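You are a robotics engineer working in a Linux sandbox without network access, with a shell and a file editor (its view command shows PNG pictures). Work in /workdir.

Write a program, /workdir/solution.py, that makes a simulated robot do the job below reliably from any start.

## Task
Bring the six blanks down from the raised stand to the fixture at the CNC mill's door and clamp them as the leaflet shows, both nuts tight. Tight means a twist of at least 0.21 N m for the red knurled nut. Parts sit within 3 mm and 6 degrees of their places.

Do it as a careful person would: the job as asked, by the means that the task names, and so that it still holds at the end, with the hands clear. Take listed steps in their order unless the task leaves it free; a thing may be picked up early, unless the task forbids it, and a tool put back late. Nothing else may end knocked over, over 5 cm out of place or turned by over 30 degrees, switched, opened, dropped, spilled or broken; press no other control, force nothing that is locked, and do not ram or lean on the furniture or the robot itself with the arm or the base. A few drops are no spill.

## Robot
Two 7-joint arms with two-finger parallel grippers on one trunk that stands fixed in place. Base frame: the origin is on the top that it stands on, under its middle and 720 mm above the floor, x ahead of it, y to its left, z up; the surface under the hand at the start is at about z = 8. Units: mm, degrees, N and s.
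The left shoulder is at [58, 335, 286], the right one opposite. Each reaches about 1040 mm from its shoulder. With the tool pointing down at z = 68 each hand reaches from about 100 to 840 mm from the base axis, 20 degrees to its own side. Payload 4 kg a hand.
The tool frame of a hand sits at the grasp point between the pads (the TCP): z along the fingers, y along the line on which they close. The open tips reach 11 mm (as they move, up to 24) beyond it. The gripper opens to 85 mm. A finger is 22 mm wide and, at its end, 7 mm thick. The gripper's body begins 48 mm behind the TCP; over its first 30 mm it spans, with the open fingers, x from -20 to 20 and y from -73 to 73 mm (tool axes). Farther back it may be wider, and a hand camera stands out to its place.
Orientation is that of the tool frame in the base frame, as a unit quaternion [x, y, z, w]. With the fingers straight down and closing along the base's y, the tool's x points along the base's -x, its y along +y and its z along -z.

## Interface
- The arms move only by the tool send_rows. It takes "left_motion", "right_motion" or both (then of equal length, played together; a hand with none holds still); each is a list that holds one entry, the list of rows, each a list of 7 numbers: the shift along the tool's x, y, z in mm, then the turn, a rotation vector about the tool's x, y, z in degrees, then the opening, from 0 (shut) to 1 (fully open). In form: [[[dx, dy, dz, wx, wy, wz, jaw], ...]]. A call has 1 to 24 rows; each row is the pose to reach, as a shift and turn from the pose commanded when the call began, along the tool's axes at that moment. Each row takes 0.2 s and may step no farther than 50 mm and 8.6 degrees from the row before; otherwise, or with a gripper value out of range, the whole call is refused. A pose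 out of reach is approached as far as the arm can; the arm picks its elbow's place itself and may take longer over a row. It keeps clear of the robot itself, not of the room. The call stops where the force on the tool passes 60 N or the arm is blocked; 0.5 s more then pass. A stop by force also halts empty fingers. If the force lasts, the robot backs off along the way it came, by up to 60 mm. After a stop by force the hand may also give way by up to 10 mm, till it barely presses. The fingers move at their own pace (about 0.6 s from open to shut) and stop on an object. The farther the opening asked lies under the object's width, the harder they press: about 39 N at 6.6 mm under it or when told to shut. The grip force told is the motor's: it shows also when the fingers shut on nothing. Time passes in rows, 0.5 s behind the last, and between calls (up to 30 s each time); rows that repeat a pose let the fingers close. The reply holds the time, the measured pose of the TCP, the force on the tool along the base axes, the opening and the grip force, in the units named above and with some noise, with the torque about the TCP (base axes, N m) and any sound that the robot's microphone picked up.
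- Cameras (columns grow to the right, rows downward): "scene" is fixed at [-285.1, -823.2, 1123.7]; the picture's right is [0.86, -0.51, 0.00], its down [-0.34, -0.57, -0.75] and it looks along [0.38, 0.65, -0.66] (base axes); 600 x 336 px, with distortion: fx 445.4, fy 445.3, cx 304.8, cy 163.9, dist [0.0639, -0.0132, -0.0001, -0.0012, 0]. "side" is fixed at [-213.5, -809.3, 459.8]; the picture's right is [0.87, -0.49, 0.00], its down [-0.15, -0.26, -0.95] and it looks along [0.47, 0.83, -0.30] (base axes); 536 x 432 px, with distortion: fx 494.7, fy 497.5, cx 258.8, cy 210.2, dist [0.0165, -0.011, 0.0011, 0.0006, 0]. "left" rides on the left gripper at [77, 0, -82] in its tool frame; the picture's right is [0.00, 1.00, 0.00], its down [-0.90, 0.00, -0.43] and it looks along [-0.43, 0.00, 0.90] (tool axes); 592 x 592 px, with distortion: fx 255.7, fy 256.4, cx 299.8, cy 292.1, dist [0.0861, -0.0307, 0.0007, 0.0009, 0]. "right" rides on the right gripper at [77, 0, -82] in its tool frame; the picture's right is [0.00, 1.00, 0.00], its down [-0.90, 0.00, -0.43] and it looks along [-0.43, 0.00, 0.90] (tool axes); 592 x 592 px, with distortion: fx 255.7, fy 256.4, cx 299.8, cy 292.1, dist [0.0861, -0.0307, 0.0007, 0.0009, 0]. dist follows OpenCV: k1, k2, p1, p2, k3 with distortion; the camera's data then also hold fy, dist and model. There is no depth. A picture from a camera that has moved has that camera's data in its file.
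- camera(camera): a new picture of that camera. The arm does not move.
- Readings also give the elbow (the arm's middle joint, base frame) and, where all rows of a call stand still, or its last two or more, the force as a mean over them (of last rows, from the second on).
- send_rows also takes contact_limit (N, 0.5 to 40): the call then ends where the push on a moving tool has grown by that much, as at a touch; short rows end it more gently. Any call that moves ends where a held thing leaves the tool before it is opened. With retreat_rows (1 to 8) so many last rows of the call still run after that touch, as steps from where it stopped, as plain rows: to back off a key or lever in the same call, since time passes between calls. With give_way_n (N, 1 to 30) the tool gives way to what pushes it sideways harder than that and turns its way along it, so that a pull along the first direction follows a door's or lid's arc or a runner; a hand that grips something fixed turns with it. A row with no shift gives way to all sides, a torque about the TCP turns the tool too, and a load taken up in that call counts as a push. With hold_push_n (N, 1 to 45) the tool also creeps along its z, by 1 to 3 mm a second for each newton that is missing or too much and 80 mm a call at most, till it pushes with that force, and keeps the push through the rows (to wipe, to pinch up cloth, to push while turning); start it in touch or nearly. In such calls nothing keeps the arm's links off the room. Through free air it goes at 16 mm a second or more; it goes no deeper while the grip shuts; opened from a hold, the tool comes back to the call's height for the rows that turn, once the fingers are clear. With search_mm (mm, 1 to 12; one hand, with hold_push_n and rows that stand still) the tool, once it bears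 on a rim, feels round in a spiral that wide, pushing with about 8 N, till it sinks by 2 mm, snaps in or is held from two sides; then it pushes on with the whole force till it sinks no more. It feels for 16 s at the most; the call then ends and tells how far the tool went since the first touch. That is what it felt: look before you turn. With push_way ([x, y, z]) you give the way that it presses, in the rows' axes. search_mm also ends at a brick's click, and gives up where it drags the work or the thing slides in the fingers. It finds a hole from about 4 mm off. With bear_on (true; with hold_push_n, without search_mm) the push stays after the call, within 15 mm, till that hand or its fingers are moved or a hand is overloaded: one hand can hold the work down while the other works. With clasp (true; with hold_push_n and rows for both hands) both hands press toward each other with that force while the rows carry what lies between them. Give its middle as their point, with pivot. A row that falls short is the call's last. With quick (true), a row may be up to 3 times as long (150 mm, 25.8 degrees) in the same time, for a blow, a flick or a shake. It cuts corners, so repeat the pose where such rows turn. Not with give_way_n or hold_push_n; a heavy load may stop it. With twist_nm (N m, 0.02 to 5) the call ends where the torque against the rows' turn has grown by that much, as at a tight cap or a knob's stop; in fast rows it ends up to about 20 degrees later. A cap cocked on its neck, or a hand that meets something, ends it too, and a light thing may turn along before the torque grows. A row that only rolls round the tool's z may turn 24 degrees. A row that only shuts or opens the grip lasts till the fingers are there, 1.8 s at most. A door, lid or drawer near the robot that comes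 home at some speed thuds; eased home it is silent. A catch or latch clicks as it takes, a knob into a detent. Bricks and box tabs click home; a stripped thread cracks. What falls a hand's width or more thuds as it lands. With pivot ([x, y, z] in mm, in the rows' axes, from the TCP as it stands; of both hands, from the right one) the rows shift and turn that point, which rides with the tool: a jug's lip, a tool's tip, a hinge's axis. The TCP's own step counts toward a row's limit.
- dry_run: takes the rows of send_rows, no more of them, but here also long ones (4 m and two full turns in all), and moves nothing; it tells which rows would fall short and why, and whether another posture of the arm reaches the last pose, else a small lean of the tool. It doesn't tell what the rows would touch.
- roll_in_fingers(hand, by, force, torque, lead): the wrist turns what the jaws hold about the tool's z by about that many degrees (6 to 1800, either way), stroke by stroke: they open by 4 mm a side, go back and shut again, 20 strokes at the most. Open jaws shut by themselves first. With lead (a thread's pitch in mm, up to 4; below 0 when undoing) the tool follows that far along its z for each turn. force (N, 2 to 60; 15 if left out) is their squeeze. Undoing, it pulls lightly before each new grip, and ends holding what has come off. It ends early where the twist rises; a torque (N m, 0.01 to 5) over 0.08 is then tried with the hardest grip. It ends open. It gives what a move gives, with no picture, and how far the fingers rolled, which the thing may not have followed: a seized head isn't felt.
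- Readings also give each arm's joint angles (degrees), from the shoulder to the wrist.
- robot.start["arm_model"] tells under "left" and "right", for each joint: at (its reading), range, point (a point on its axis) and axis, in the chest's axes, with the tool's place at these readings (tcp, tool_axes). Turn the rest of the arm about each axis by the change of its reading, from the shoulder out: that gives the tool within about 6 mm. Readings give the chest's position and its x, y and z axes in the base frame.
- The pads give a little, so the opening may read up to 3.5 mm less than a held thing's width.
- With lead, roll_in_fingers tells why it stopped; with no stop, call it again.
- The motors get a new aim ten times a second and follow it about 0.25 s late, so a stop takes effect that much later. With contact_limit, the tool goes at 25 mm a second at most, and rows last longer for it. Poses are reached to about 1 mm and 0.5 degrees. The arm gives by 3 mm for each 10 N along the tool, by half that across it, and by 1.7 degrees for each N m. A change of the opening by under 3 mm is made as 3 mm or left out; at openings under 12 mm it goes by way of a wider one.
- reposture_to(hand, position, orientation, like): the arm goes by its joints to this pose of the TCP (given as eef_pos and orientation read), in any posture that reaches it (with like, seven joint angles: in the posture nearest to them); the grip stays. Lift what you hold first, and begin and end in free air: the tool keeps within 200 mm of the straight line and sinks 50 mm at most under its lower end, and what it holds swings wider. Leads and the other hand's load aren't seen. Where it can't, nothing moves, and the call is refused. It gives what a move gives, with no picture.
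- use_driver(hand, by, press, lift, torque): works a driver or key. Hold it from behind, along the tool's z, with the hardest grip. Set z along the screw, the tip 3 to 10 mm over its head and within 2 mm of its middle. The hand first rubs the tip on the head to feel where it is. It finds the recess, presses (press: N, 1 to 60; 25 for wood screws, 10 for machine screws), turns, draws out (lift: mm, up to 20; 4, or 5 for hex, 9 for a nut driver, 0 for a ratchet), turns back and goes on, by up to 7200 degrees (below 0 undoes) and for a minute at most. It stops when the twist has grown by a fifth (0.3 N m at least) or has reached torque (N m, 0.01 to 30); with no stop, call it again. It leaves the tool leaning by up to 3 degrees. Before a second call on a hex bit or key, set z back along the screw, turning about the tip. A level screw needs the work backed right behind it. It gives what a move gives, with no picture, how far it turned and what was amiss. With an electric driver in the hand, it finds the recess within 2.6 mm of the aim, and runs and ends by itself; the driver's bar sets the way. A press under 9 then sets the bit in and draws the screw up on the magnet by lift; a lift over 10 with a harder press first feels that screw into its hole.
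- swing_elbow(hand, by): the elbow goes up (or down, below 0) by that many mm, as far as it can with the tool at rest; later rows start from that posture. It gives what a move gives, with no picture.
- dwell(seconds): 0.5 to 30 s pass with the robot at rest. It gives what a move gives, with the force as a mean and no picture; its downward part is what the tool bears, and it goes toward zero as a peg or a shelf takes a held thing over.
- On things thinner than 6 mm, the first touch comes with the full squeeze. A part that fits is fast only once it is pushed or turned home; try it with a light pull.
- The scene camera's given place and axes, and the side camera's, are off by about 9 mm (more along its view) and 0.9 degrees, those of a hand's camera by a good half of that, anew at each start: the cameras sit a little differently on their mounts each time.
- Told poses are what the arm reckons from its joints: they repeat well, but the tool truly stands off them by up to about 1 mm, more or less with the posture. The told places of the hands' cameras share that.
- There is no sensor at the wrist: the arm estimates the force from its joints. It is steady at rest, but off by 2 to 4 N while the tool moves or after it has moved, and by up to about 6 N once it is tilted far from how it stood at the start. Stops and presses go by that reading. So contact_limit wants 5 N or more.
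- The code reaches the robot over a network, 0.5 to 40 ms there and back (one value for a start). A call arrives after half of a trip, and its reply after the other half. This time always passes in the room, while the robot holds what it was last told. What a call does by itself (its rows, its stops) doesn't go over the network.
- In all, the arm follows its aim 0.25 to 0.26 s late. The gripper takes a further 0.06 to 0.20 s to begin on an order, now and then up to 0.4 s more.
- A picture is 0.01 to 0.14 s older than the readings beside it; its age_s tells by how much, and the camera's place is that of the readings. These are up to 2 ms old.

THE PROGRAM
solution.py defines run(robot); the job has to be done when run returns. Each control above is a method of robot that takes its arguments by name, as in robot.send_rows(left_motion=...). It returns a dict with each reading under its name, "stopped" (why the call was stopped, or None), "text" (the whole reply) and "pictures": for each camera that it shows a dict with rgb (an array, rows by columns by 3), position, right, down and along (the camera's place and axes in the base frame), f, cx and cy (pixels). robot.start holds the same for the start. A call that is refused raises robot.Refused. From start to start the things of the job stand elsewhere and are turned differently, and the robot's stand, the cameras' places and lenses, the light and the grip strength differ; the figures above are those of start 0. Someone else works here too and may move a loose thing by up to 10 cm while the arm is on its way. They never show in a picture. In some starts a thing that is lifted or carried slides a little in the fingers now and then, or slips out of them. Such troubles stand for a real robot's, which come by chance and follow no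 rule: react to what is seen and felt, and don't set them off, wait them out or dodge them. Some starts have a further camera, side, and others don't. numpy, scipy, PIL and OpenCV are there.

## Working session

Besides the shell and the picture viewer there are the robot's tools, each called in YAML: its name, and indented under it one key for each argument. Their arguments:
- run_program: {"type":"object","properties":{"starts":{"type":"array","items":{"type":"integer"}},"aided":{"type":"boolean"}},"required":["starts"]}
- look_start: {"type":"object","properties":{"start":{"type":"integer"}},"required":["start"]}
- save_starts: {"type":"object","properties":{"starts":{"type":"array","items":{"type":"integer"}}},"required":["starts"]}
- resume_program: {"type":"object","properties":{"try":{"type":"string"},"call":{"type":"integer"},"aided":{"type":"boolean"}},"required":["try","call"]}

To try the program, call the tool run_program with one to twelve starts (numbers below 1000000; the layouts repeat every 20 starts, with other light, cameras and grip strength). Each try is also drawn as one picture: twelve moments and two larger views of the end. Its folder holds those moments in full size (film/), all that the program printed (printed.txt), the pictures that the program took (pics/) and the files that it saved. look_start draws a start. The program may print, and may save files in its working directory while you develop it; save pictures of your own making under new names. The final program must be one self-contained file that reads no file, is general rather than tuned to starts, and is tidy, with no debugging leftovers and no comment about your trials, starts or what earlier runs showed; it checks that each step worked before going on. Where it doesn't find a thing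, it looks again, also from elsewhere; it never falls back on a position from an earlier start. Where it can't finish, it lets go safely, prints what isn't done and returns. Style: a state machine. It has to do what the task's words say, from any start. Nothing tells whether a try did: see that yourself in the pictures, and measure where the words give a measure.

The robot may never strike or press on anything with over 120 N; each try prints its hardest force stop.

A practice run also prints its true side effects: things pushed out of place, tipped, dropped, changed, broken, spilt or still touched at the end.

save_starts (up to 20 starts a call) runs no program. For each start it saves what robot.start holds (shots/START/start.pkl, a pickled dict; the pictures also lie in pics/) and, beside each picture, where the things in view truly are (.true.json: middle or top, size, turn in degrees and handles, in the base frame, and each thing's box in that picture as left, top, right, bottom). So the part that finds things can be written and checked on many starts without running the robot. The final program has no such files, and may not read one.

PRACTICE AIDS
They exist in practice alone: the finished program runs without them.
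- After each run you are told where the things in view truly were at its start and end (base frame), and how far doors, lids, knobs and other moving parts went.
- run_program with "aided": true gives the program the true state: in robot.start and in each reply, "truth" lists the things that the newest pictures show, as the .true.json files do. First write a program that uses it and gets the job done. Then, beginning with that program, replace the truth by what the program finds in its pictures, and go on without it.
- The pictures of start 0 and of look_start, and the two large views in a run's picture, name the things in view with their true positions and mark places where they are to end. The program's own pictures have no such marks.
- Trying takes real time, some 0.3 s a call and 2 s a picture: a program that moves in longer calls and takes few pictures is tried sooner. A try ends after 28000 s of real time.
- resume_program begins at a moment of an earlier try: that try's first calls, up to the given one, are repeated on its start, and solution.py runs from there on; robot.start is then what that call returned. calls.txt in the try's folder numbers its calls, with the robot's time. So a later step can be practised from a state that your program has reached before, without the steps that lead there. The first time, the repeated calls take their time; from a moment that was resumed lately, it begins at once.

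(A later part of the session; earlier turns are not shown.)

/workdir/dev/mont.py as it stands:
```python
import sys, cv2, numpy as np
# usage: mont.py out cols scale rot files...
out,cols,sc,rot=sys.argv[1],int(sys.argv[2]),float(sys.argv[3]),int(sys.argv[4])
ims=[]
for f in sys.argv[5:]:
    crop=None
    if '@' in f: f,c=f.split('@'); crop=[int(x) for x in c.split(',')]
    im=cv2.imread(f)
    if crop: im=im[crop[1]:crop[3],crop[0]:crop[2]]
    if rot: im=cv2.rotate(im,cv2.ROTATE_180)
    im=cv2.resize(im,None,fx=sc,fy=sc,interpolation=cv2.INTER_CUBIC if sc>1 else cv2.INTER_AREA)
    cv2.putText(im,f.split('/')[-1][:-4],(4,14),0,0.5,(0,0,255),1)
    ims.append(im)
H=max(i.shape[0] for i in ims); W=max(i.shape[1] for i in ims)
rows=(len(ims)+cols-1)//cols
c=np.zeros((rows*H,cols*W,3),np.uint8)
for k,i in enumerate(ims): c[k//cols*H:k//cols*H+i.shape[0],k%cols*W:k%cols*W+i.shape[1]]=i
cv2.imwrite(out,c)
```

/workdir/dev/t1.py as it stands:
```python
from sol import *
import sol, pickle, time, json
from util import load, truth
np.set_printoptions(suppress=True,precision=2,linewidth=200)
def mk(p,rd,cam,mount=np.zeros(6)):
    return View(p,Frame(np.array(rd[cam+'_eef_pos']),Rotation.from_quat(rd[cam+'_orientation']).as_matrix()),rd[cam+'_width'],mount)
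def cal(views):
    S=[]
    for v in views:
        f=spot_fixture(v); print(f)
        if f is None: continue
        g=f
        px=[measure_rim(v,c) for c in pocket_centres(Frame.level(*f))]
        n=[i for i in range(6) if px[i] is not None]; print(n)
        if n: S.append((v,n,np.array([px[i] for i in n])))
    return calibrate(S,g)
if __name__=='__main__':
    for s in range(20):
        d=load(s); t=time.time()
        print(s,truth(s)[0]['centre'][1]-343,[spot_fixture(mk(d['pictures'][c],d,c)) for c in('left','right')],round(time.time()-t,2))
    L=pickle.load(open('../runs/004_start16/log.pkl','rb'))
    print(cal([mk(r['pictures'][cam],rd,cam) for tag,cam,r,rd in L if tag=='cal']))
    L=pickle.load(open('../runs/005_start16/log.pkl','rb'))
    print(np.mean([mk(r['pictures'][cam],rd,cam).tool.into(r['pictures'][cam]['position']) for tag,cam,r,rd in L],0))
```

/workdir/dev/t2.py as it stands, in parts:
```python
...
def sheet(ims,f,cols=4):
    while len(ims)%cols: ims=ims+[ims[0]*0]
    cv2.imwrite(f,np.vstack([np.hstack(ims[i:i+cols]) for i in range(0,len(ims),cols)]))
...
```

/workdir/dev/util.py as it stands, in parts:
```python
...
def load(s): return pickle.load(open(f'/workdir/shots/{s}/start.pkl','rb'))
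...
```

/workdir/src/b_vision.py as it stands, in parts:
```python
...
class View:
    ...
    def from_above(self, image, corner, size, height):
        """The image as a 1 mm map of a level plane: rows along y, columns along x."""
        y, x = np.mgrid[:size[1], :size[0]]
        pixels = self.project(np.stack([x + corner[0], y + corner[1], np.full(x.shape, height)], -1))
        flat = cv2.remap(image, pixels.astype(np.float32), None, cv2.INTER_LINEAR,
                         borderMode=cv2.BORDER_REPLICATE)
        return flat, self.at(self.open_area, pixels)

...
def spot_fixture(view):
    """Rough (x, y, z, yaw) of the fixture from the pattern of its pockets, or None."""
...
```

```bash
cd /workdir; cut -c1-200 runs/008_start16/printed.txt | head -70; grep -v TRUTH runs/004_start16/printed.txt | cut -c1-230 | head -24
```

```text
step 628.8 -45.7 [ 0.39 -0.54 -0.28] [-2.   2.9  0.6] 29.1 20.8 [(-118.0, 123.0)]  []
step 629.6 -48.8 [ 0.38 -0.48 -0.22] [-1.2  2.4  1. ] 29.1 20.6 [(-121.0, 123.0)]  []
step 630.3 -51.7 [ 0.39 -0.48 -0.26] [-0.6  3.2  0.9] 29.1 21.2 [(-124.0, 123.0)]  []
step 631.0 -54.6 [ 0.54 -0.37 -0.26] [ 0.2  3.7 -0.1] 29.1 20.6 [(-127.0, 123.0)]  []
step 631.8 -57.6 [ 0.45 -0.47 -0.3 ] [-1.2  3.9  0.1] 29.1 20.9 [(-130.0, 123.0)]  []
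step 632.5 -60.6 [ 0.33 -0.4  -0.23] [-0.3  4.4  0. ] 29.1 19.9 [(-133.0, 123.0)]  []
step 633.2 -63.7 [ 0.23 -0.21 -0.09] [ 0.5  6.1 -0.9] 29.1 20.6 [(-136.0, 123.0)]  []
step 634.0 -66.4 [ 0.42 -0.04 -0.14] [ 1.1  5.6 -0.7] 29.1 21.0 [(-139.0, 123.0)]  []
step 634.7 -69.4 [ 0.43 -0.17  0.01] [0.8 4.9 0.2] 29.1 20.8 [(-142.0, 123.0)]  []
step 635.4 -72.3 [ 0.42 -0.26  0.02] [0.  4.  1.1] 29.1 20.4 [(-145.0, 123.0)]  []
step 636.1 -75.2 [ 0.18 -0.3   0.03] [-0.4  5.3  0.3] 29.1 20.5 [(-147.0, 123.0)]  []
step 636.9 -78.4 [ 0.06 -0.24  0.08] [ 0.6  6.1 -0.1] 29.1 20.3 [(-150.0, 123.0)]  []
step 637.6 -81.8 [ 0.14 -0.23 -0.06] [0.2 5.3 0.1] 29.7 20.8 [(-150.0, 123.0)]  []
step 638.3 -84.8 [-0.02 -0.16 -0.03] [0.8 3.  0.6] 30.0 20.8 [(-150.0, 123.0)]  []
step 639.0 -87.7 [-0.01 -0.17 -0.09] [0.2 2.7 0.6] 30.0 21.0 [(-150.0, 123.0)]  []
step 639.8 -91.0 [ 0.   -0.15 -0.06] [0.6 2.  0.8] 30.0 21.0 [(-150.0, 123.0)]  []
step 640.5 -93.9 [ 0.06 -0.23 -0.12] [ 0.3 -0.1  0.8] 30.0 20.7 [(-150.0, 123.0)]  []
step 641.2 -97.0 [ 0.   -0.3  -0.21] [1.2 0.2 0.2] 29.7 21.2 [(-150.0, 123.0)]  []
dwell 642.8 -97.0 [ 0.01 -0.18 -0.22] [1.5 0.3 0.1] 29.7 20.4 [(-150.0, 123.0)]  []
dwell 644.3 -97.0 [-0.01 -0.15 -0.25] [1.6 0.6 0. ] 29.7 20.0 [(-150.0, 123.0)]  []
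open 645.4 -97.0 [ 0.01 -0.36 -0.18] [-2.5 -0.3 -0.5] 38.1 0.0 [(-150.0, 123.0)]  []
back 647.1 -54.8 [-0.07 -0.3  -0.14] [-0.8  0.8  0.5] 38.1 0.1 [(-150.0, 123.0)]  []
shut 648.1 -54.9 [ 0.17 -0.35 -0.21] [1.  1.  0.8] 30.0 20.3 [(-150.0, 123.0)]  []
tw0.25 652.4 -76.7 [ 0.06 -0.33 -0.39] [-0.2  0.5 -0.6] 29.1 20.5 [(-150.0, 123.0)] stopped in row 12 (right hand): the torque grew by the amount asked; the co []
open 653.5 -76.7 [ 0.02 -0.39 -0.22] [-1.9  0.2 -0.2] 38.4 0.1 [(-150.0, 123.0)]  []
back 655.0 -54.6 [ 0.18 -0.35 -0.38] [-2.1 -0.5 -0.5] 38.4 0.0 [(-150.0, 123.0)]  []
shut 655.9 -54.6 [ 0.18 -0.39 -0.39] [-2.8 -2.1  0.7] 29.7 20.7 [(-150.0, 123.0)]  []
tw0.35 657.3 -59.1 [ 0.08 -0.45 -0.32] [-3.1  0.3 -0.6] 30.0 20.9 [(-151.0, 123.0)] stopped in row 3 (right hand): the torque grew by the amount asked; the com []
open 658.2 -58.6 [ 0.01 -0.42 -0.24] [-2.4  0.8 -0.2] 38.1 0.0 [(-151.0, 123.0)]  []
back 658.9 -54.8 [-0.04 -0.44 -0.2 ] [-1.9  1.   0.3] 38.1 0.2 [(-151.0, 123.0)]  []
shut 660.0 -54.6 [-0.12 -0.38 -0.18] [-2.9 -0.9  0.3] 29.7 20.7 [(-151.0, 123.0)]  []
tw0.45 664.0 -77.3 [-0.19 -0.19 -0.18] [-0.8  0.7  0.1] 29.1 21.3 [(-151.0, 123.0)] stopped in row 13 (right hand): the torque grew by the amount asked; the co []
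open 665.1 -76.8 [-0.2  -0.17 -0.11] [-0.5  1.2  0.3] 38.4 0.1 [(-151.0, 123.0)]  []
back 666.5 -54.3 [ 0.06 -0.11 -0.28] [-1.   0.  -0.3] 38.4 0.1 [(-151.0, 123.0)]  []
shut 667.4 -54.8 [ 0.09 -0.13 -0.26] [-2.3 -1.1 -0.3] 29.7 21.0 [(-151.0, 123.0)]  []
tw0.55 671.8 -80.3 [ 0.19 -0.16 -0.23] [-2.1 -0.2  1. ] 29.1 20.3 [(-153.0, 123.0)] stopped in row 14 (right hand): the torque grew by the amount asked; the co []
open 672.7 -80.2 [ 0.2  -0.19 -0.14] [-1.2 -0.4  0.6] 38.4 0.1 [(-153.0, 123.0)]  []
back 674.1 -54.6 [ 0.1  -0.34 -0.26] [-0.9 -0.2 -0.4] 38.4 0.1 [(-153.0, 123.0)]  []
shut 675.2 -54.5 [ 0.23 -0.28 -0.18] [-2.1 -2.1 -0.3] 29.7 20.7 [(-153.0, 123.0)]  []
tw0.7 680.8 -99.8 [ 0.04  0.03 -0.11] [-1.7 -0.6 -1.6] 30.0 21.0 [(-155.0, 123.0)]  []
open 681.7 -99.8 [ 0.06 -0.09 -0.24] [-0.8 -0.3 -1. ] 38.1 0.1 [(-155.0, 123.0)]  []
back 683.8 -54.8 [ 0.05 -0.23 -0.19] [-0.7 -0.2  0.2] 38.1 0.0 [(-155.0, 123.0)]  []
air0.1 687.0 -90.9 [ 0.   -0.38 -0.14] [-2.   0.4  0. ] 38.1 0.0 [(-155.0, 123.0)] stopped in row 14 (right hand): the torque grew by the amount asked; the co []
back 688.8 -55.2 [-0.1  -0.3  -0.25] [-1.2  1.   0.9] 38.1 0.0 [(-155.0, 123.0)]  []
air0.15 691.7 -80.9 [ 0.23 -0.38 -0.15] [-1.2 -1.4  0.8] 38.1 0.1 [(-155.0, 123.0)] stopped in row 10 (right hand): the torque grew by the amount asked; the co []
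back 693.0 -54.8 [-0.13 -0.17 -0.09] [-1.4  0.5 -0.1] 38.1 0.0 [(-155.0, 123.0)]  []
air0.2 698.0 -120.0 [-0.04 -0.19 -0.1 ] [-0.8  1.5 -1.3] 38.1 0.0 [(-155.0, 123.0)]  []
back 700.5 -54.9 [ 0.17 -0.22 -0.26] [-0.8 -0.5  0.1] 38.1 0.1 [(-155.0, 123.0)]  []
air0.25 706.6 -120.0 [ 0.12 -0.39 -0.17] [-1.6 -0.5  0.1] 38.1 0.1 [(-155.0, 123.0)]  []
back 709.1 -54.8 [-0.06  0.03 -0.09] [-0.2 -0.3 -0.7] 38.1 0.1 [(-155.0, 123.0)]  []
air0.3 714.1 -119.9 [ 0.19 -0.36 -0.07] [-1.6 -0.4 -0.3] 38.1 0.0 [(-155.0, 123.0)]  []
      TRUTH red knurled nut [213.0, 416.0, 123.0] -155.0 0
      TRUTH red knurled nut [213.0, 284.0, 123.0] 44.0 0
right t=1.5 n=4 p=[250.   11.9 316. ] err=[0.  0.  0.5] ea=[-0.   -0.11  0.11] F=[-0.2 -0.6  0.5] T=[ 0.3  -0.07  0.04] w=85.1 g=0.0 q=[ 57.2  11.7  -4.5  91.6   1.   76.5 118.2] stop=None
right t=2.4 n=2 p=[239.8 -30.4 312.2] err=[-0.2 -0.4  0.2] ea=[ 0.23 -0.11 -0.  ] F=[-1.1  0.2  1. ] T=[ 0.04 -0.08 -0.05] w=85.1 g=0.0 q=[ 54.9   6.3  -4.4  99.    0.5  74.5 120.7] stop=None
left t=4.6 n=8 p=[239.4 619.7 341.4] err=[-0.6 -0.3 -0.6] ea=[-0.11  0.    0.11] F=[ 0.7 -1.2  0.4] T=[ 0.07 -0.03 -0.03] w=85.1 g=0.0 q=[ -39.1    4.    21.1   96.3   -1.5   80.1 -119.6] stop=None
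left t=7.9 n=14 p=[220.1 582.8 261.1] err=[ 0.1  -0.31 -0.49] ea=[-0.02  0.09  0.07] F=[-1.1  0.7  0. ] T=[-0.26 -0.13  0.15] w=85.1 g=0.0 q=[-50.   11.9  17.5 104.5  -9.3  78.4 -19.4] stop=None
left t=11.1 n=13 p=[240.1 539.7 241.9] err=[ 0.1 -0.3 -0.1] ea=[0.32 0.26 0.1 ] F=[ 0.5 -0.4 -0.1] T=[-0.14  0.13  0.06] w=85.1 g=0.0 q=[-43.3   0.2   6.  119.4   0.3  60.4  39. ] stop=None
left t=14.2 n=13 p=[219.  483.5 210.8] err=[ 0.4  -0.36 -0.48] ea=[-0.03  0.06  0.09] F=[-1.2 -0.1  0.1] T=[-0.23 -0.19  0.04] w=85.1 g=0.0 q=[-51.2   5.4  14.4 125.  -16.7  65.4 144.6] stop=None
left t=16.6 n=9 p=[223.1 393.5 200.7] err=[ 0.19 -0.65 -0.18] ea=[ 0.04 -0.13 -0.12] F=[-0.9  1.  -1.5] T=[-0.37 -0.01  0.14] w=85.1 g=0.1 q=[-40.3   9.5  -4.9 124.9  -8.   69.4 164.7] stop=None
left t=19.2 n=10 p=[202.9 697.6 195.7] err=[-0.22 -0.39 -0.18] ea=[-0.34  0.15  0.18] F=[-1.1  0.4  0.4] T=[-0.26 -0.1   0.02] w=46.5 g=0.0 q=[-68.6  34.8  13.   85.4 -15.3  85.1 165.3] stop=None
left t=20.8 n=5 p=[203.1 697.9 133.9] err=[-0.02 -0.09 -0.48] ea=[-0.29  0.22  0.09] F=[-0.4  0.1  0.2] T=[-0.2  -0.12  0.12] w=46.5 g=0.0 q=[-71.8  39.5   7.6  89.5 -14.   75.8 165. ] stop=None
left t=22.1 n=2 p=[203.2 697.3 134.4] err=[ 0.08 -0.69  0.02] ea=[0.23 0.1  0.12] F=[ 0.  -0.1  0.9] T=[-0.2   0.21 -0.08] w=25.5 g=20.6 q=[-71.7  39.    7.6  90.  -14.   75.2 165. ] stop=None
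left t=23.5 n=4 p=[203.9 697.7 192.7] err=[ 0.78 -0.29 -0.18] ea=[-0.11  0.21  0.01] F=[-1.   0.1 -2.6] T=[-0.31 -0.04 -0.03] w=25.5 g=20.5 q=[-71.8  34.7   7.5  85.6 -13.   83.8 162.9] stop=None
psi 75 [195.         383.32308546]
left t=26.0 n=10 p=[196.6 388.1 192.4] err=[ 0.29 -0.12 -0.48] ea=[-0.04  0.03  0.1 ] F=[-0.7 -0.5 -2.2] T=[-0.16  0.06  0.17] w=25.5 g=21.0 q=[-54.    5.5  -7.  132.  -11.9  65.3 159.1] stop=None
left t=27.6 n=5 p=[195.7 388.  121.2] err=[-0.61 -0.22  0.32] ea=[0.05 0.1  0.08] F=[-0.7  0.  -1.9] T=[-0.24 -0.04  0.17] w=25.5 g=20.9 q=[-53.4  17.2  -7.1 138.8 -13.2  47.  162.1] stop=None
left t=28.3 n=1 p=[196.5 390.9 118.4] err=[ 0.19 -0.32 -0.48] ea=[-0.12  0.14  0.15] F=[ 0.1 -1.4 -3.5] T=[-0.24  0.02  0.09] w=25.5 g=20.5 q=[-53.7  18.   -6.9 138.5 -13.1  46.7 162.5] stop=None
left t=30.5 n=7 p=[196.2 390.1 101.5] err=[-0.11 -1.12  2.62] ea=[-0.34  0.25  0.14] F=[-1.  -0.7 -2.6] T=[-0.14 -0.22  0.13] w=25.5 g=20.5 q=[-53.7  21.5  -7.2 139.6 -13.5  42.4 163.2] stop=stopped in row 7 (left hand): the force
   TEXT ["stopped in row 7 (left hand): the force on the tool changed by as much as was asked; the commanded pose now lies on the row's line, as far along as the tool got"]
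left t=31.2 n=1 p=[196.1 389.1 121. ] err=[-0.21  0.88  0.12] ea=[ 0.34 -0.28  0.07] F=[-1.   0.7 -3.3] T=[-0.4   0.11  0.05] w=25.5 g=20.6 q=[-53.9  17.   -7.4 138.9 -13.1  46.8 162.3] stop=None
left t=32.0 n=1 p=[196.  391.3 119.1] err=[-0.31  1.08  0.22] ea=[ 0.26 -0.31  0.25] F=[-0.9  0.2 -3.2] T=[-0.33 -0.1   0.1 ] w=25.5 g=20.6 q=[-54.1  17.5  -7.2 138.8 -13.   46.5 162.6] stop=None
left t=34.1 n=7 p=[196.  390.2 101.4] err=[-0.31 -0.02  2.52] ea=[ 0.1  -0.15  0.13] F=[-1.5 -3.  -2.1] T=[-0.27 -0.17  0.16] w=25.5 g=20.8 q=[-57.3  21.4 -11.4 140.  -12.   41.6 161.4] stop=stopped in row 7 (left hand): the force
   TEXT ["stopped in row 7 (left hand): the force on the tool changed by as much as was asked; the commanded pose now lies on the row's line, as far along as the tool got"]
left t=34.9 n=1 p=[196.6 388.9 120.7] err=[ 0.29  0.68 -0.18] ea=[ 0.58 -0.16 -0.39] F=[ 0.1 -0.5 -2.4] T=[-0.15  0.14  0.1 ] w=25.5 g=20.8 q=[-56.8  17.2 -11.7 138.8 -11.5  46.4 159.9] stop=None
left t=35.6 n=1 p=[196.8 390.5 118.6] err=[ 0.49  0.98 -0.28] ea=[ 0.35 -0.05 -0.4 ] F=[-0.3 -1.1 -2.4] T=[-0.07 -0.01  0.11] w=25.5 g=20.4 q=[-57.   17.9 -11.6 138.7 -11.4  46.  160.2] stop=None
left t=37.8 n=7 p=[196.3 389.7 101.7] err=[-0.01  0.18  2.82] ea=[ 0.22  0.13 -0.43] F=[-1.  -0.6 -2.5] T=[-0.24 -0.05  0.16] w=25.5 g=21.1 q=[-55.5  21.2 -10.1 139.8 -12.1  41.8 161.3] stop=stopped in row 7 (left hand): the force
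```

```bash
cd /workdir; cat > dev/t5.py <<'E'
from t2 import *
ims=[]
for s in range(20):
    d=load(s); v=mk(d['pictures']['left'],d,'left'); f=spot_fixture(v)
    flat,_=v.from_above(v.rgb,f[:2]-(80,145),(160,290),67+f[2])
    ims.append(cv2.resize(np.clip(flat,0,255).astype(np.uint8).transpose(1,0,2)[::-1,::-1,::-1].copy(),None,fx=1.1,fy=1.1))
sheet(ims,'../v/a.png',5)
print(load(0)['arm_model'])
E
cd dev; python3 t5.py; cd ..; python3 dev/mont.py v/b.png 3 0.8 0 shots/1/pics/000_left.png shots/1/pics/000_scene.png shots/5/pics/000_scene.png
```

```text
{'left': {'at': [-27.04, 0.35, 2.95, 92.78, 0.0, 86.9, -150.02], 'range': [[-175.0, 175.0], [-126.0, 126.0], [-175.0, 175.0], [2.0, 145.0], [-175.0, 175.0], [-117.0, 117.0], [-175.0, 175.0]], 'point': [[60.0, 330.0, -128.3], [57.6, 334.8, 0.0], [55.8, 341.1, 210.4], [60.1, 336.1, 420.8], [243.6, 434.6, 409.4], [335.3, 487.4, 403.6], [335.2, 487.2, 236.1]], 'axis': [[0.0, 0.0, -1.0], [-0.4546, 0.8907, 0.0], [0.0054, 0.0028, 1.0], [-0.4999, 0.8661, 0.0003], [0.8648, 0.4992, -0.0547], [-0.4999, 0.8661, 0.0003], [-0.0007, -0.0001, -1.0]], 'slides': [False, False, False, False, False, False, False], 'tcp': [335.1, 487.2, 94.1], 'tool_axes': [[-1.0, -0.0003, 0.0007], [-0.0003, 1.0, -0.0001], [-0.0007, -0.0001, -1.0]]}, 'right': {'at': [50.85, 26.46, 0.46, 50.42, -0.26, 103.11, 129.6], 'range': [[-175.0, 175.0], [-126.0, 126.0], [-175.0, 175.0], [2.0, 145.0], [-175.0, 175.0], [-117.0, 117.0], [-175.0, 175.0]], 'point': [[60.0, -330.0, -128.3], [64.2, -333.4, 0.0], [128.3, -264.7, 188.4], [182.6, -188.0, 376.7], [306.8, -27.3, 424.0], [372.3, 52.4, 448.1], [372.1, 52.6, 280.6]], 'axis': [[0.0, 0.0, 1.0], [-0.7755, 0.6313, 0.0], [-0.2813, -0.3455, -0.8953], [-0.771, 0.6369, -0.0035], [-0.6196, -0.7514, -0.2271], [-0.7716, 0.6361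, 0.0009], [0.0005, -0.0008, 1.0]], 'slides': [False, False, False, False, False, False, False], 'tcp': [372.0, 52.8, 138.6], 'tool_axes': [[-1.0, -0.0017, 0.0005], [-0.0017, 1.0, 0.0008], [-0.0005, 0.0008, -1.0]]}}
```

View /workdir/v/a.png

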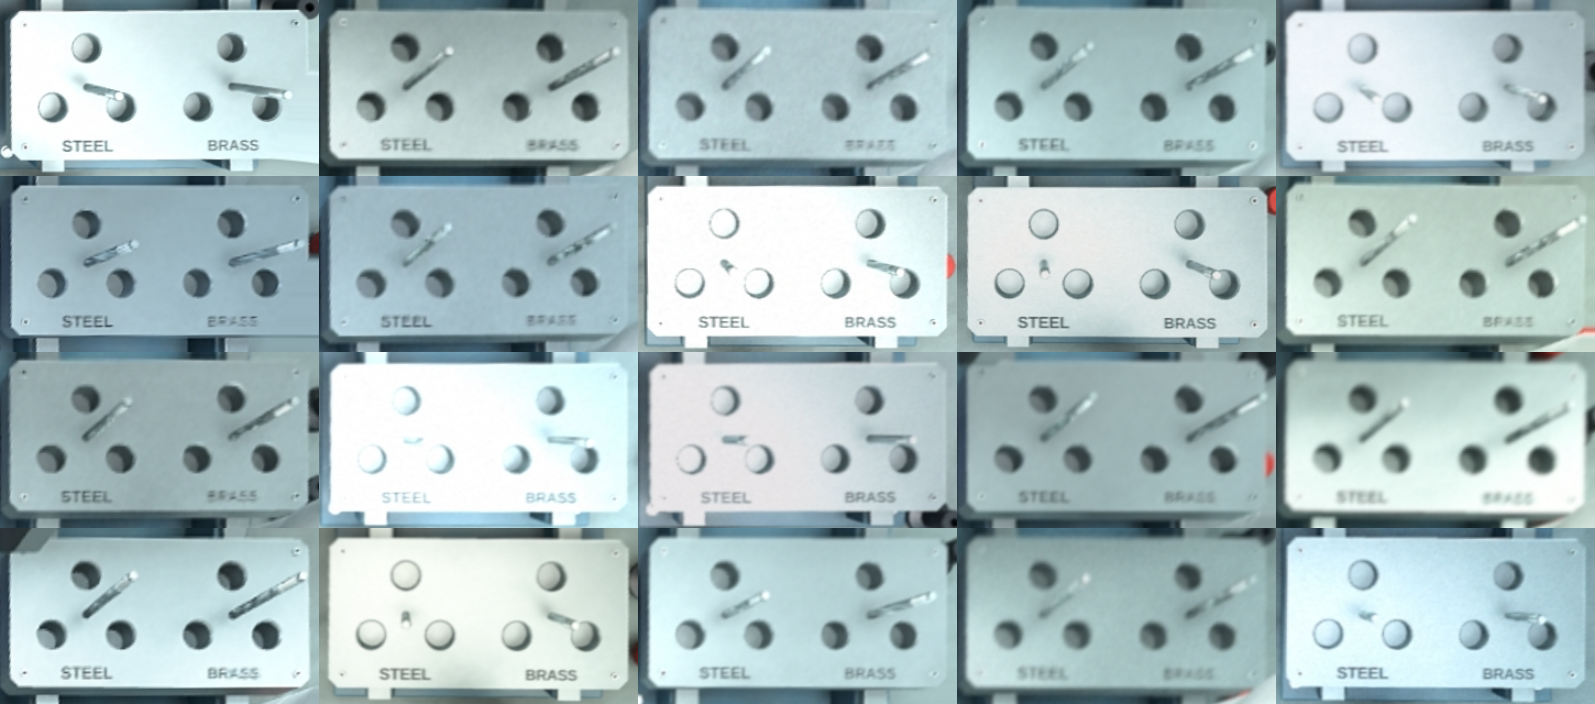

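View /workdir/v/b.png

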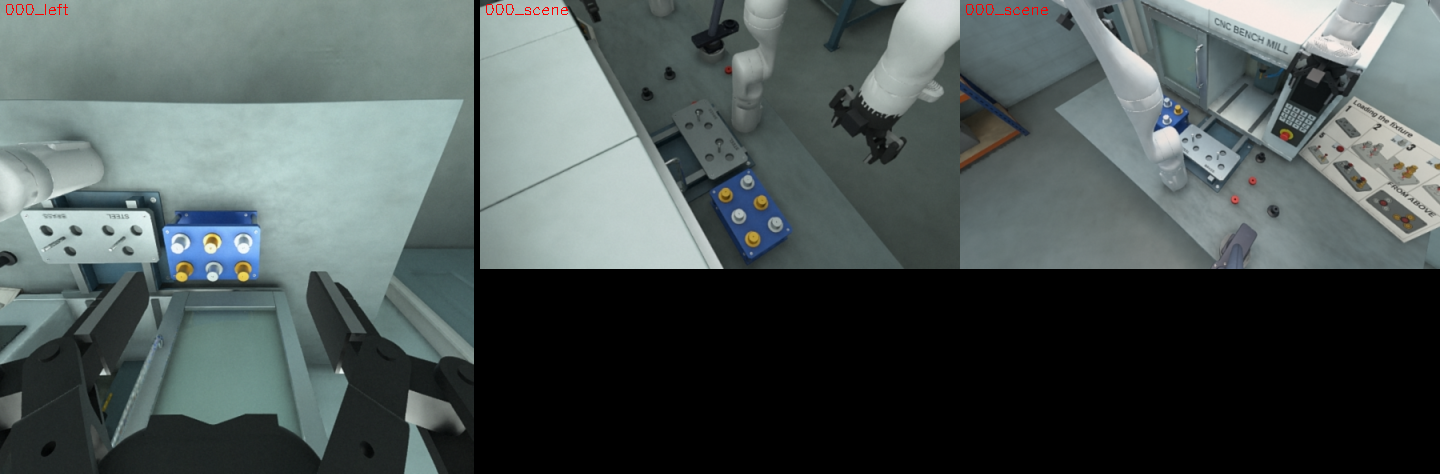

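```bash
cd /workdir; cut -c1-420 runs/006_start16/printed.txt | tail -32; grep -n -A2 'n=12' runs/007_start16/printed.txt | cut -c1-210 | tail -50
```

```text
      TRUTH red knurled nut [87.0, 178.0, 10.0] -147.0 0
      TRUTH red knurled nut [232.0, -26.0, 10.0] 72.0 1
right t=190.0 n=5 p=[232.4 -24.7 177.2] err=[0.4 0.3 1.2] ea=[-0.24  0.08 -0.  ] F=[-1.2 -0.8 -0.4] T=[ 0.06 -0.2  -0.05] w=29.1 g=20.9 q=[ 74.2  15.6  17.1 115.5  -5.9  49.9  36.1] stop=None
right t=192.3 n=9 p=[213.  284.2 174.8] err=[ 0.   0.2 -1.2] ea=[-0.24  0.08 -0.  ] F=[-0.4 -0.9 -1.8] T=[ 0.06 -0.22  0.01] w=29.1 g=21.0 q=[ 81.4  51.2  14.2  51.4 -11.2  78.8  19.9] stop=None
right t=193.2 n=2 p=[213.3 284.3 158.3] err=[0.3 0.3 0.3] ea=[-0.24  0.08 -0.  ] F=[-0.1 -0.1 -0.3] T=[-0.06 -0.08 -0.07] w=29.1 g=20.9 q=[ 81.4  51.8  13.9  53.2 -11.2  76.3  20. ] stop=None
      TRUTH red knurled nut [87.0, 178.0, 10.0] -147.0 0
      TRUTH red knurled nut [213.0, 284.0, 139.0] 72.0 1
right t=195.7 n=9 p=[213.  284.4 149.9] err=[0.  0.4 8.9] ea=[-0.24  0.08 -0.08] F=[-0.8 -0.1  1.2] T=[-0.05 -0.2   0.03] w=29.1 g=21.1 q=[ 82.   52.2  15.1  54.1 -12.3  75.2  20.6] stop=stopped in row 9 (right hand): the force on the tool changed by as much as was asked; the commanded pose now lies on the row's line, as far along as the tool got
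   TEXT ["stopped in row 9 (right hand): the force on the tool changed by as much as was asked; the commanded pose now lies on the row's line, as far along as the tool got"]
      TRUTH red knurled nut [87.0, 178.0, 10.0] -147.0 0
      TRUTH red knurled nut [213.0, 284.0, 130.0] 73.0 0
217.7 [212.8 284.2 149.3] [-1.5 -0.6 -0.8] [ 0.11 -0.21  0.1 ] 44.5 [  88.5   53.8   32.2   55.2  -26.4   77.1 -151.6] ['fingers rolled: 360.0', 'strokes: 3']
      TRUTH red knurled nut [87.0, 178.0, 10.0] -147.0 0
      TRUTH red knurled nut [213.0, 284.0, 129.0] 74.0 0
249.7 [213.1 284.6 147.7] [-0.3  1.   0.7] [-0.18  0.   -0.08] 44.5 [  85.6   52.9   24.4   55.1  -20.1   75.5 -154.9] ['fingers rolled: 360.0', 'strokes: 3']
      TRUTH red knurled nut [87.0, 178.0, 10.0] -147.0 0
      TRUTH red knurled nut [213.0, 284.0, 128.0] 74.0 0
281.1 [213.1 284.1 146.9] [-2.1  0.   0. ] [-0.03 -0.37 -0.06] 44.5 [  85.2   52.5   23.1   55.8  -19.1   74.6 -155.5] ['fingers rolled: 360.0', 'strokes: 3']
      TRUTH red knurled nut [87.0, 178.0, 10.0] -147.0 0
      TRUTH red knurled nut [213.0, 284.0, 127.0] 75.0 0
313.1 [212.8 284.6 146. ] [-0.5  0.8 -0.1] [-0.11 -0.19 -0.1 ] 44.5 [  85.2   52.4   22.7   56.   -18.4   74.1 -155.8] ['fingers rolled: 360.0', 'strokes: 3']
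      TRUTH red knurled nut [87.0, 178.0, 10.0] -147.0 0
      TRUTH red knurled nut [213.0, 284.0, 125.0] 75.0 0
344.8 [212.7 283.6 144.8] [-0.8 -0.1  0.1] [ 0.09 -0.11 -0.07] 44.5 [  85.4   52.4   22.6   56.2  -17.9   74.  -156. ] ['fingers rolled: 360.0', 'strokes: 3']
      TRUTH red knurled nut [87.0, 178.0, 10.0] -147.0 0
      TRUTH red knurled nut [213.0, 284.0, 124.0] 75.0 0
376.5 [212.7 283.8 144.3] [-0.3  0.5 -0.8] [ 0.06 -0.08  0.02] 44.5 [  85.2   52.6   22.2   55.8  -17.6   74.3 -156. ] ['fingers rolled: 360.0', 'strokes: 3']
      TRUTH red knurled nut [87.0, 178.0, 10.0] -147.0 0
      TRUTH red knurled nut [213.0, 284.0, 123.0] 75.0 0
399.5 [213.1 283.8 144.5] [-1.7  1.7  0.6] [-0.25 -0.27 -0.06] 44.5 [ 67.4  54.1 -22.4  54.2  19.2  74.9  31.1] ['fingers rolled: 27.0', 'strokes: 2', 'stopped: the twist at the wrist rose to the torque asked for']
      TRUTH red knurled nut [87.0, 178.0, 10.0] -147.0 0
      TRUTH red knurled nut [213.0, 284.0, 123.0] 44.0 0
122-right t=585.1 n=1 p=[210.  412.1 143.6] err=[0.52 0.29 1.68] ea=[ 0.5  -0.36  4.44] F=[-0.4 -1.  -1.4] T=[ 0.22 -0.14 -0.02] w=38.4 g=0.1 q=[ 81.3  57.6  -2.9  46.8  14.   58.  -33.6] stop=None
123-right t=587.6 n=10 p=[214.7 411.9 143.7] err=[-1.82  0.09  1.78] ea=[ 0.58 -0.18  4.75] F=[-2.2  1.1  0.2] T=[-0.14 -0.39 -0.1 ] w=38.4 g=0.1 q=[ 65.2  69.8 -33.1  24.6  13.9  77.9  58.4] stop=None
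--
125:right t=591.7 n=12 p=[210.1 412.2 143.3] err=[0.62 0.39 1.65] ea=[ 0.8  -0.48  4.5 ] F=[2.3 2.4 0.6] T=[ 0.27 -0.13  0.05] w=29.7 g=20.2 q=[ 81.5  57.3  -2.3  47.6  13.6  57.1 -33.6] stop=None
126-right t=592.6 n=1 p=[208.  411.1 143.3] err=[-1.48 -0.71  1.65] ea=[0.3  0.07 4.42] F=[-0.7  0.7  0.1] T=[ 0.   -0.2  -0.05] w=38.1 g=0.1 q=[ 81.4  57.6  -2.6  46.8  13.3  58.2 -33.3] stop=None
127-right t=595.2 n=10 p=[215.8 411.4 143.5] err=[-0.72 -0.41  1.85] ea=[ 0.28 -0.29  4.77] F=[ 0.4 -0.3 -0.5] T=[ 0.03 -0.11 -0.24] w=38.1 g=0.0 q=[ 65.5  70.1 -32.6  23.6  13.6  78.7  58.6] stop=None
--
129:right t=599.3 n=12 p=[209.9 411.9 143. ] err=[0.42 0.09 1.63] ea=[ 0.38 -0.16  4.55] F=[2.2 3.2 0.9] T=[ 0.07 -0.36 -0.17] w=30.0 g=20.9 q=[ 81.5  57.6  -2.   46.8  13.   57.9 -33. ] stop=None
130-right t=601.1 n=1 p=[209.9 411.9 142.9] err=[0.42 0.09 1.53] ea=[ 0.4  -0.15  4.45] F=[-1.  -0.4  0.7] T=[ 0.06 -0.25 -0.15] w=38.1 g=0.1 q=[ 81.5  57.6  -2.   46.8  13.   57.9 -33.1] stop=None
131-right t=603.7 n=10 p=[215.  411.2 143.4] err=[-1.52 -0.61  2.03] ea=[ 0.28 -0.29  4.77] F=[-1.5  0.7  0.3] T=[-0.09 -0.29 -0.06] w=38.1 g=0.1 q=[ 65.4  69.7 -32.3  24.5  13.3  78.   58.5] stop=None
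--
133:right t=607.5 n=12 p=[209.9 411.9 143.1] err=[0.42 0.09 2.01] ea=[ 0.43 -0.26  4.55] F=[2.  3.1 0. ] T=[ 0.09 -0.26 -0.16] w=29.1 g=20.7 q=[ 81.7  57.6  -1.6  46.9  12.7  57.9 -33. ] stop=None
134-      TRUTH red knurled nut [213.0, 416.0, 124.0] 39.0 0
135-      TRUTH red knurled nut [213.0, 284.0, 123.0] 44.0 0
--
139:right t=615.3 n=12 p=[210.2 412.2 143. ] err=[0.72 0.39 2.19] ea=[ 0.33 -0.31  4.53] F=[ 1.6  3.5 -1.3] T=[ 0.35 -0.28 -0.1 ] w=29.7 g=20.9 q=[ 81.8  57.7  -1.3  46.7  12.4  58.  -32.8] stop=None
140-      TRUTH red knurled nut [213.0, 416.0, 123.0] -43.0 0
141-      TRUTH red knurled nut [213.0, 284.0, 123.0] 44.0 0
--
145:right t=623.4 n=12 p=[209.7 411.7 142.4] err=[ 0.22 -0.11  1.86] ea=[ 0.44 -0.28  4.6 ] F=[0.8 4.2 0.2] T=[-0.03 -0.39 -0.16] w=29.7 g=20.7 q=[ 81.9  57.5  -1.   47.2  12.2  57.5 -32.7] stop=None
146-      TRUTH red knurled nut [213.0, 416.0, 123.0] -118.0 0
147-      TRUTH red knurled nut [213.0, 284.0, 123.0] 44.0 0
--
151:right t=630.9 n=12 p=[208.7 410.4 142.4] err=[-0.78 -1.41  2.14] ea=[ 0.18 -0.17  5.05] F=[ 2.8 -0.9 -0.5] T=[ 0.2  -0.01  0.09] w=30.0 g=21.3 q=[ 81.9  57.5  -1.1  47.2  11.9  57.8 -32.2] stop=None
152-      TRUTH red knurled nut [213.0, 416.0, 123.0] -154.0 0
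153-      TRUTH red knurled nut [213.0, 284.0, 123.0] 44.0 0
--
157:right t=638.5 n=12 p=[208.9 410.6 141.6] err=[-0.58 -1.21  1.62] ea=[ 0.07 -0.33  4.65] F=[ 2.1  1.1 -0.2] T=[ 0.12 -0.17  0.01] w=30.0 g=20.7 q=[ 81.7  57.6  -2.1  47.2  13.3  57.8 -33.2] stop=None
158-      TRUTH red knurled nut [213.0, 416.0, 123.0] -154.0 0
159-      TRUTH red knurled nut [213.0, 284.0, 123.0] 44.0 0
--
163:right t=646.0 n=12 p=[208.8 410.5 142.5] err=[-0.68 -1.31  2.8 ] ea=[ 0.57 -0.34  4.71] F=[ 1.4  0.5 -0.6] T=[ 0.04 -0.14 -0.05] w=30.0 g=20.4 q=[ 81.7  57.2  -1.8  47.9  12.9  57.1 -33. ] stop=None
164-      TRUTH red knurled nut [213.0, 416.0, 123.0] -155.0 0
165-      TRUTH red knurled nut [213.0, 284.0, 123.0] 44.0 0
--
169:right t=654.1 n=12 p=[208.7 410.6 142.1] err=[-0.78 -1.21  2.68] ea=[ 0.07 -0.33  4.65] F=[ 1.9  0.4 -1.1] T=[ 0.07 -0.11 -0.12] w=30.0 g=20.7 q=[ 81.9  57.6  -1.5  46.9  12.7  58.  -32.9] stop=None
170-      TRUTH red knurled nut [213.0, 416.0, 123.0] -155.0 0
171-      TRUTH red knurled nut [213.0, 284.0, 123.0] 44.0 0
--
175:right t=662.2 n=12 p=[208.5 409.9 141.3] err=[-0.98 -1.91  2.15] ea=[ 0.14 -0.32  4.92] F=[ 1.4 -1.9 -0.5] T=[ 0.18 -0.35 -0.05] w=30.0 g=20.6 q=[ 81.3  57.6  -3.1  47.3  14.3  57.8 -33.3] stop=None
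176-      TRUTH red knurled nut [213.0, 416.0, 123.0] -155.0 0
177-      TRUTH red knurled nut [213.0, 284.0, 123.0] 44.0 0
--
181:right t=669.8 n=12 p=[208.5 410.2 141.5] err=[-0.98 -1.61  2.63] ea=[ 0.28 -0.21  4.54] F=[ 0.5 -4.2  0.7] T=[ 0.22 -0.23  0.07] w=30.0 g=21.1 q=[ 81.5  57.4  -2.6  47.5  13.7  57.6 -33.5] stop=None
182-      TRUTH red knurled nut [213.0, 416.0, 123.0] -156.0 0
183-      TRUTH red knurled nut [213.0, 284.0, 123.0] 44.0 0
--
187:right t=677.9 n=12 p=[208.7 410.3 141.3] err=[-0.78 -1.51  2.71] ea=[ 0.2  -0.39  4.76] F=[ 1.  -2.2  0.4] T=[ 0.22 -0.25  0.07] w=30.0 g=20.7 q=[ 81.1  57.6  -3.9  47.4  15.2  57.8 -34. ] stop=None
188-      TRUTH red knurled nut [213.0, 416.0, 123.0] -156.0 0
189-      TRUTH red knurled nut [213.0, 284.0, 123.0] 44.0 0
```

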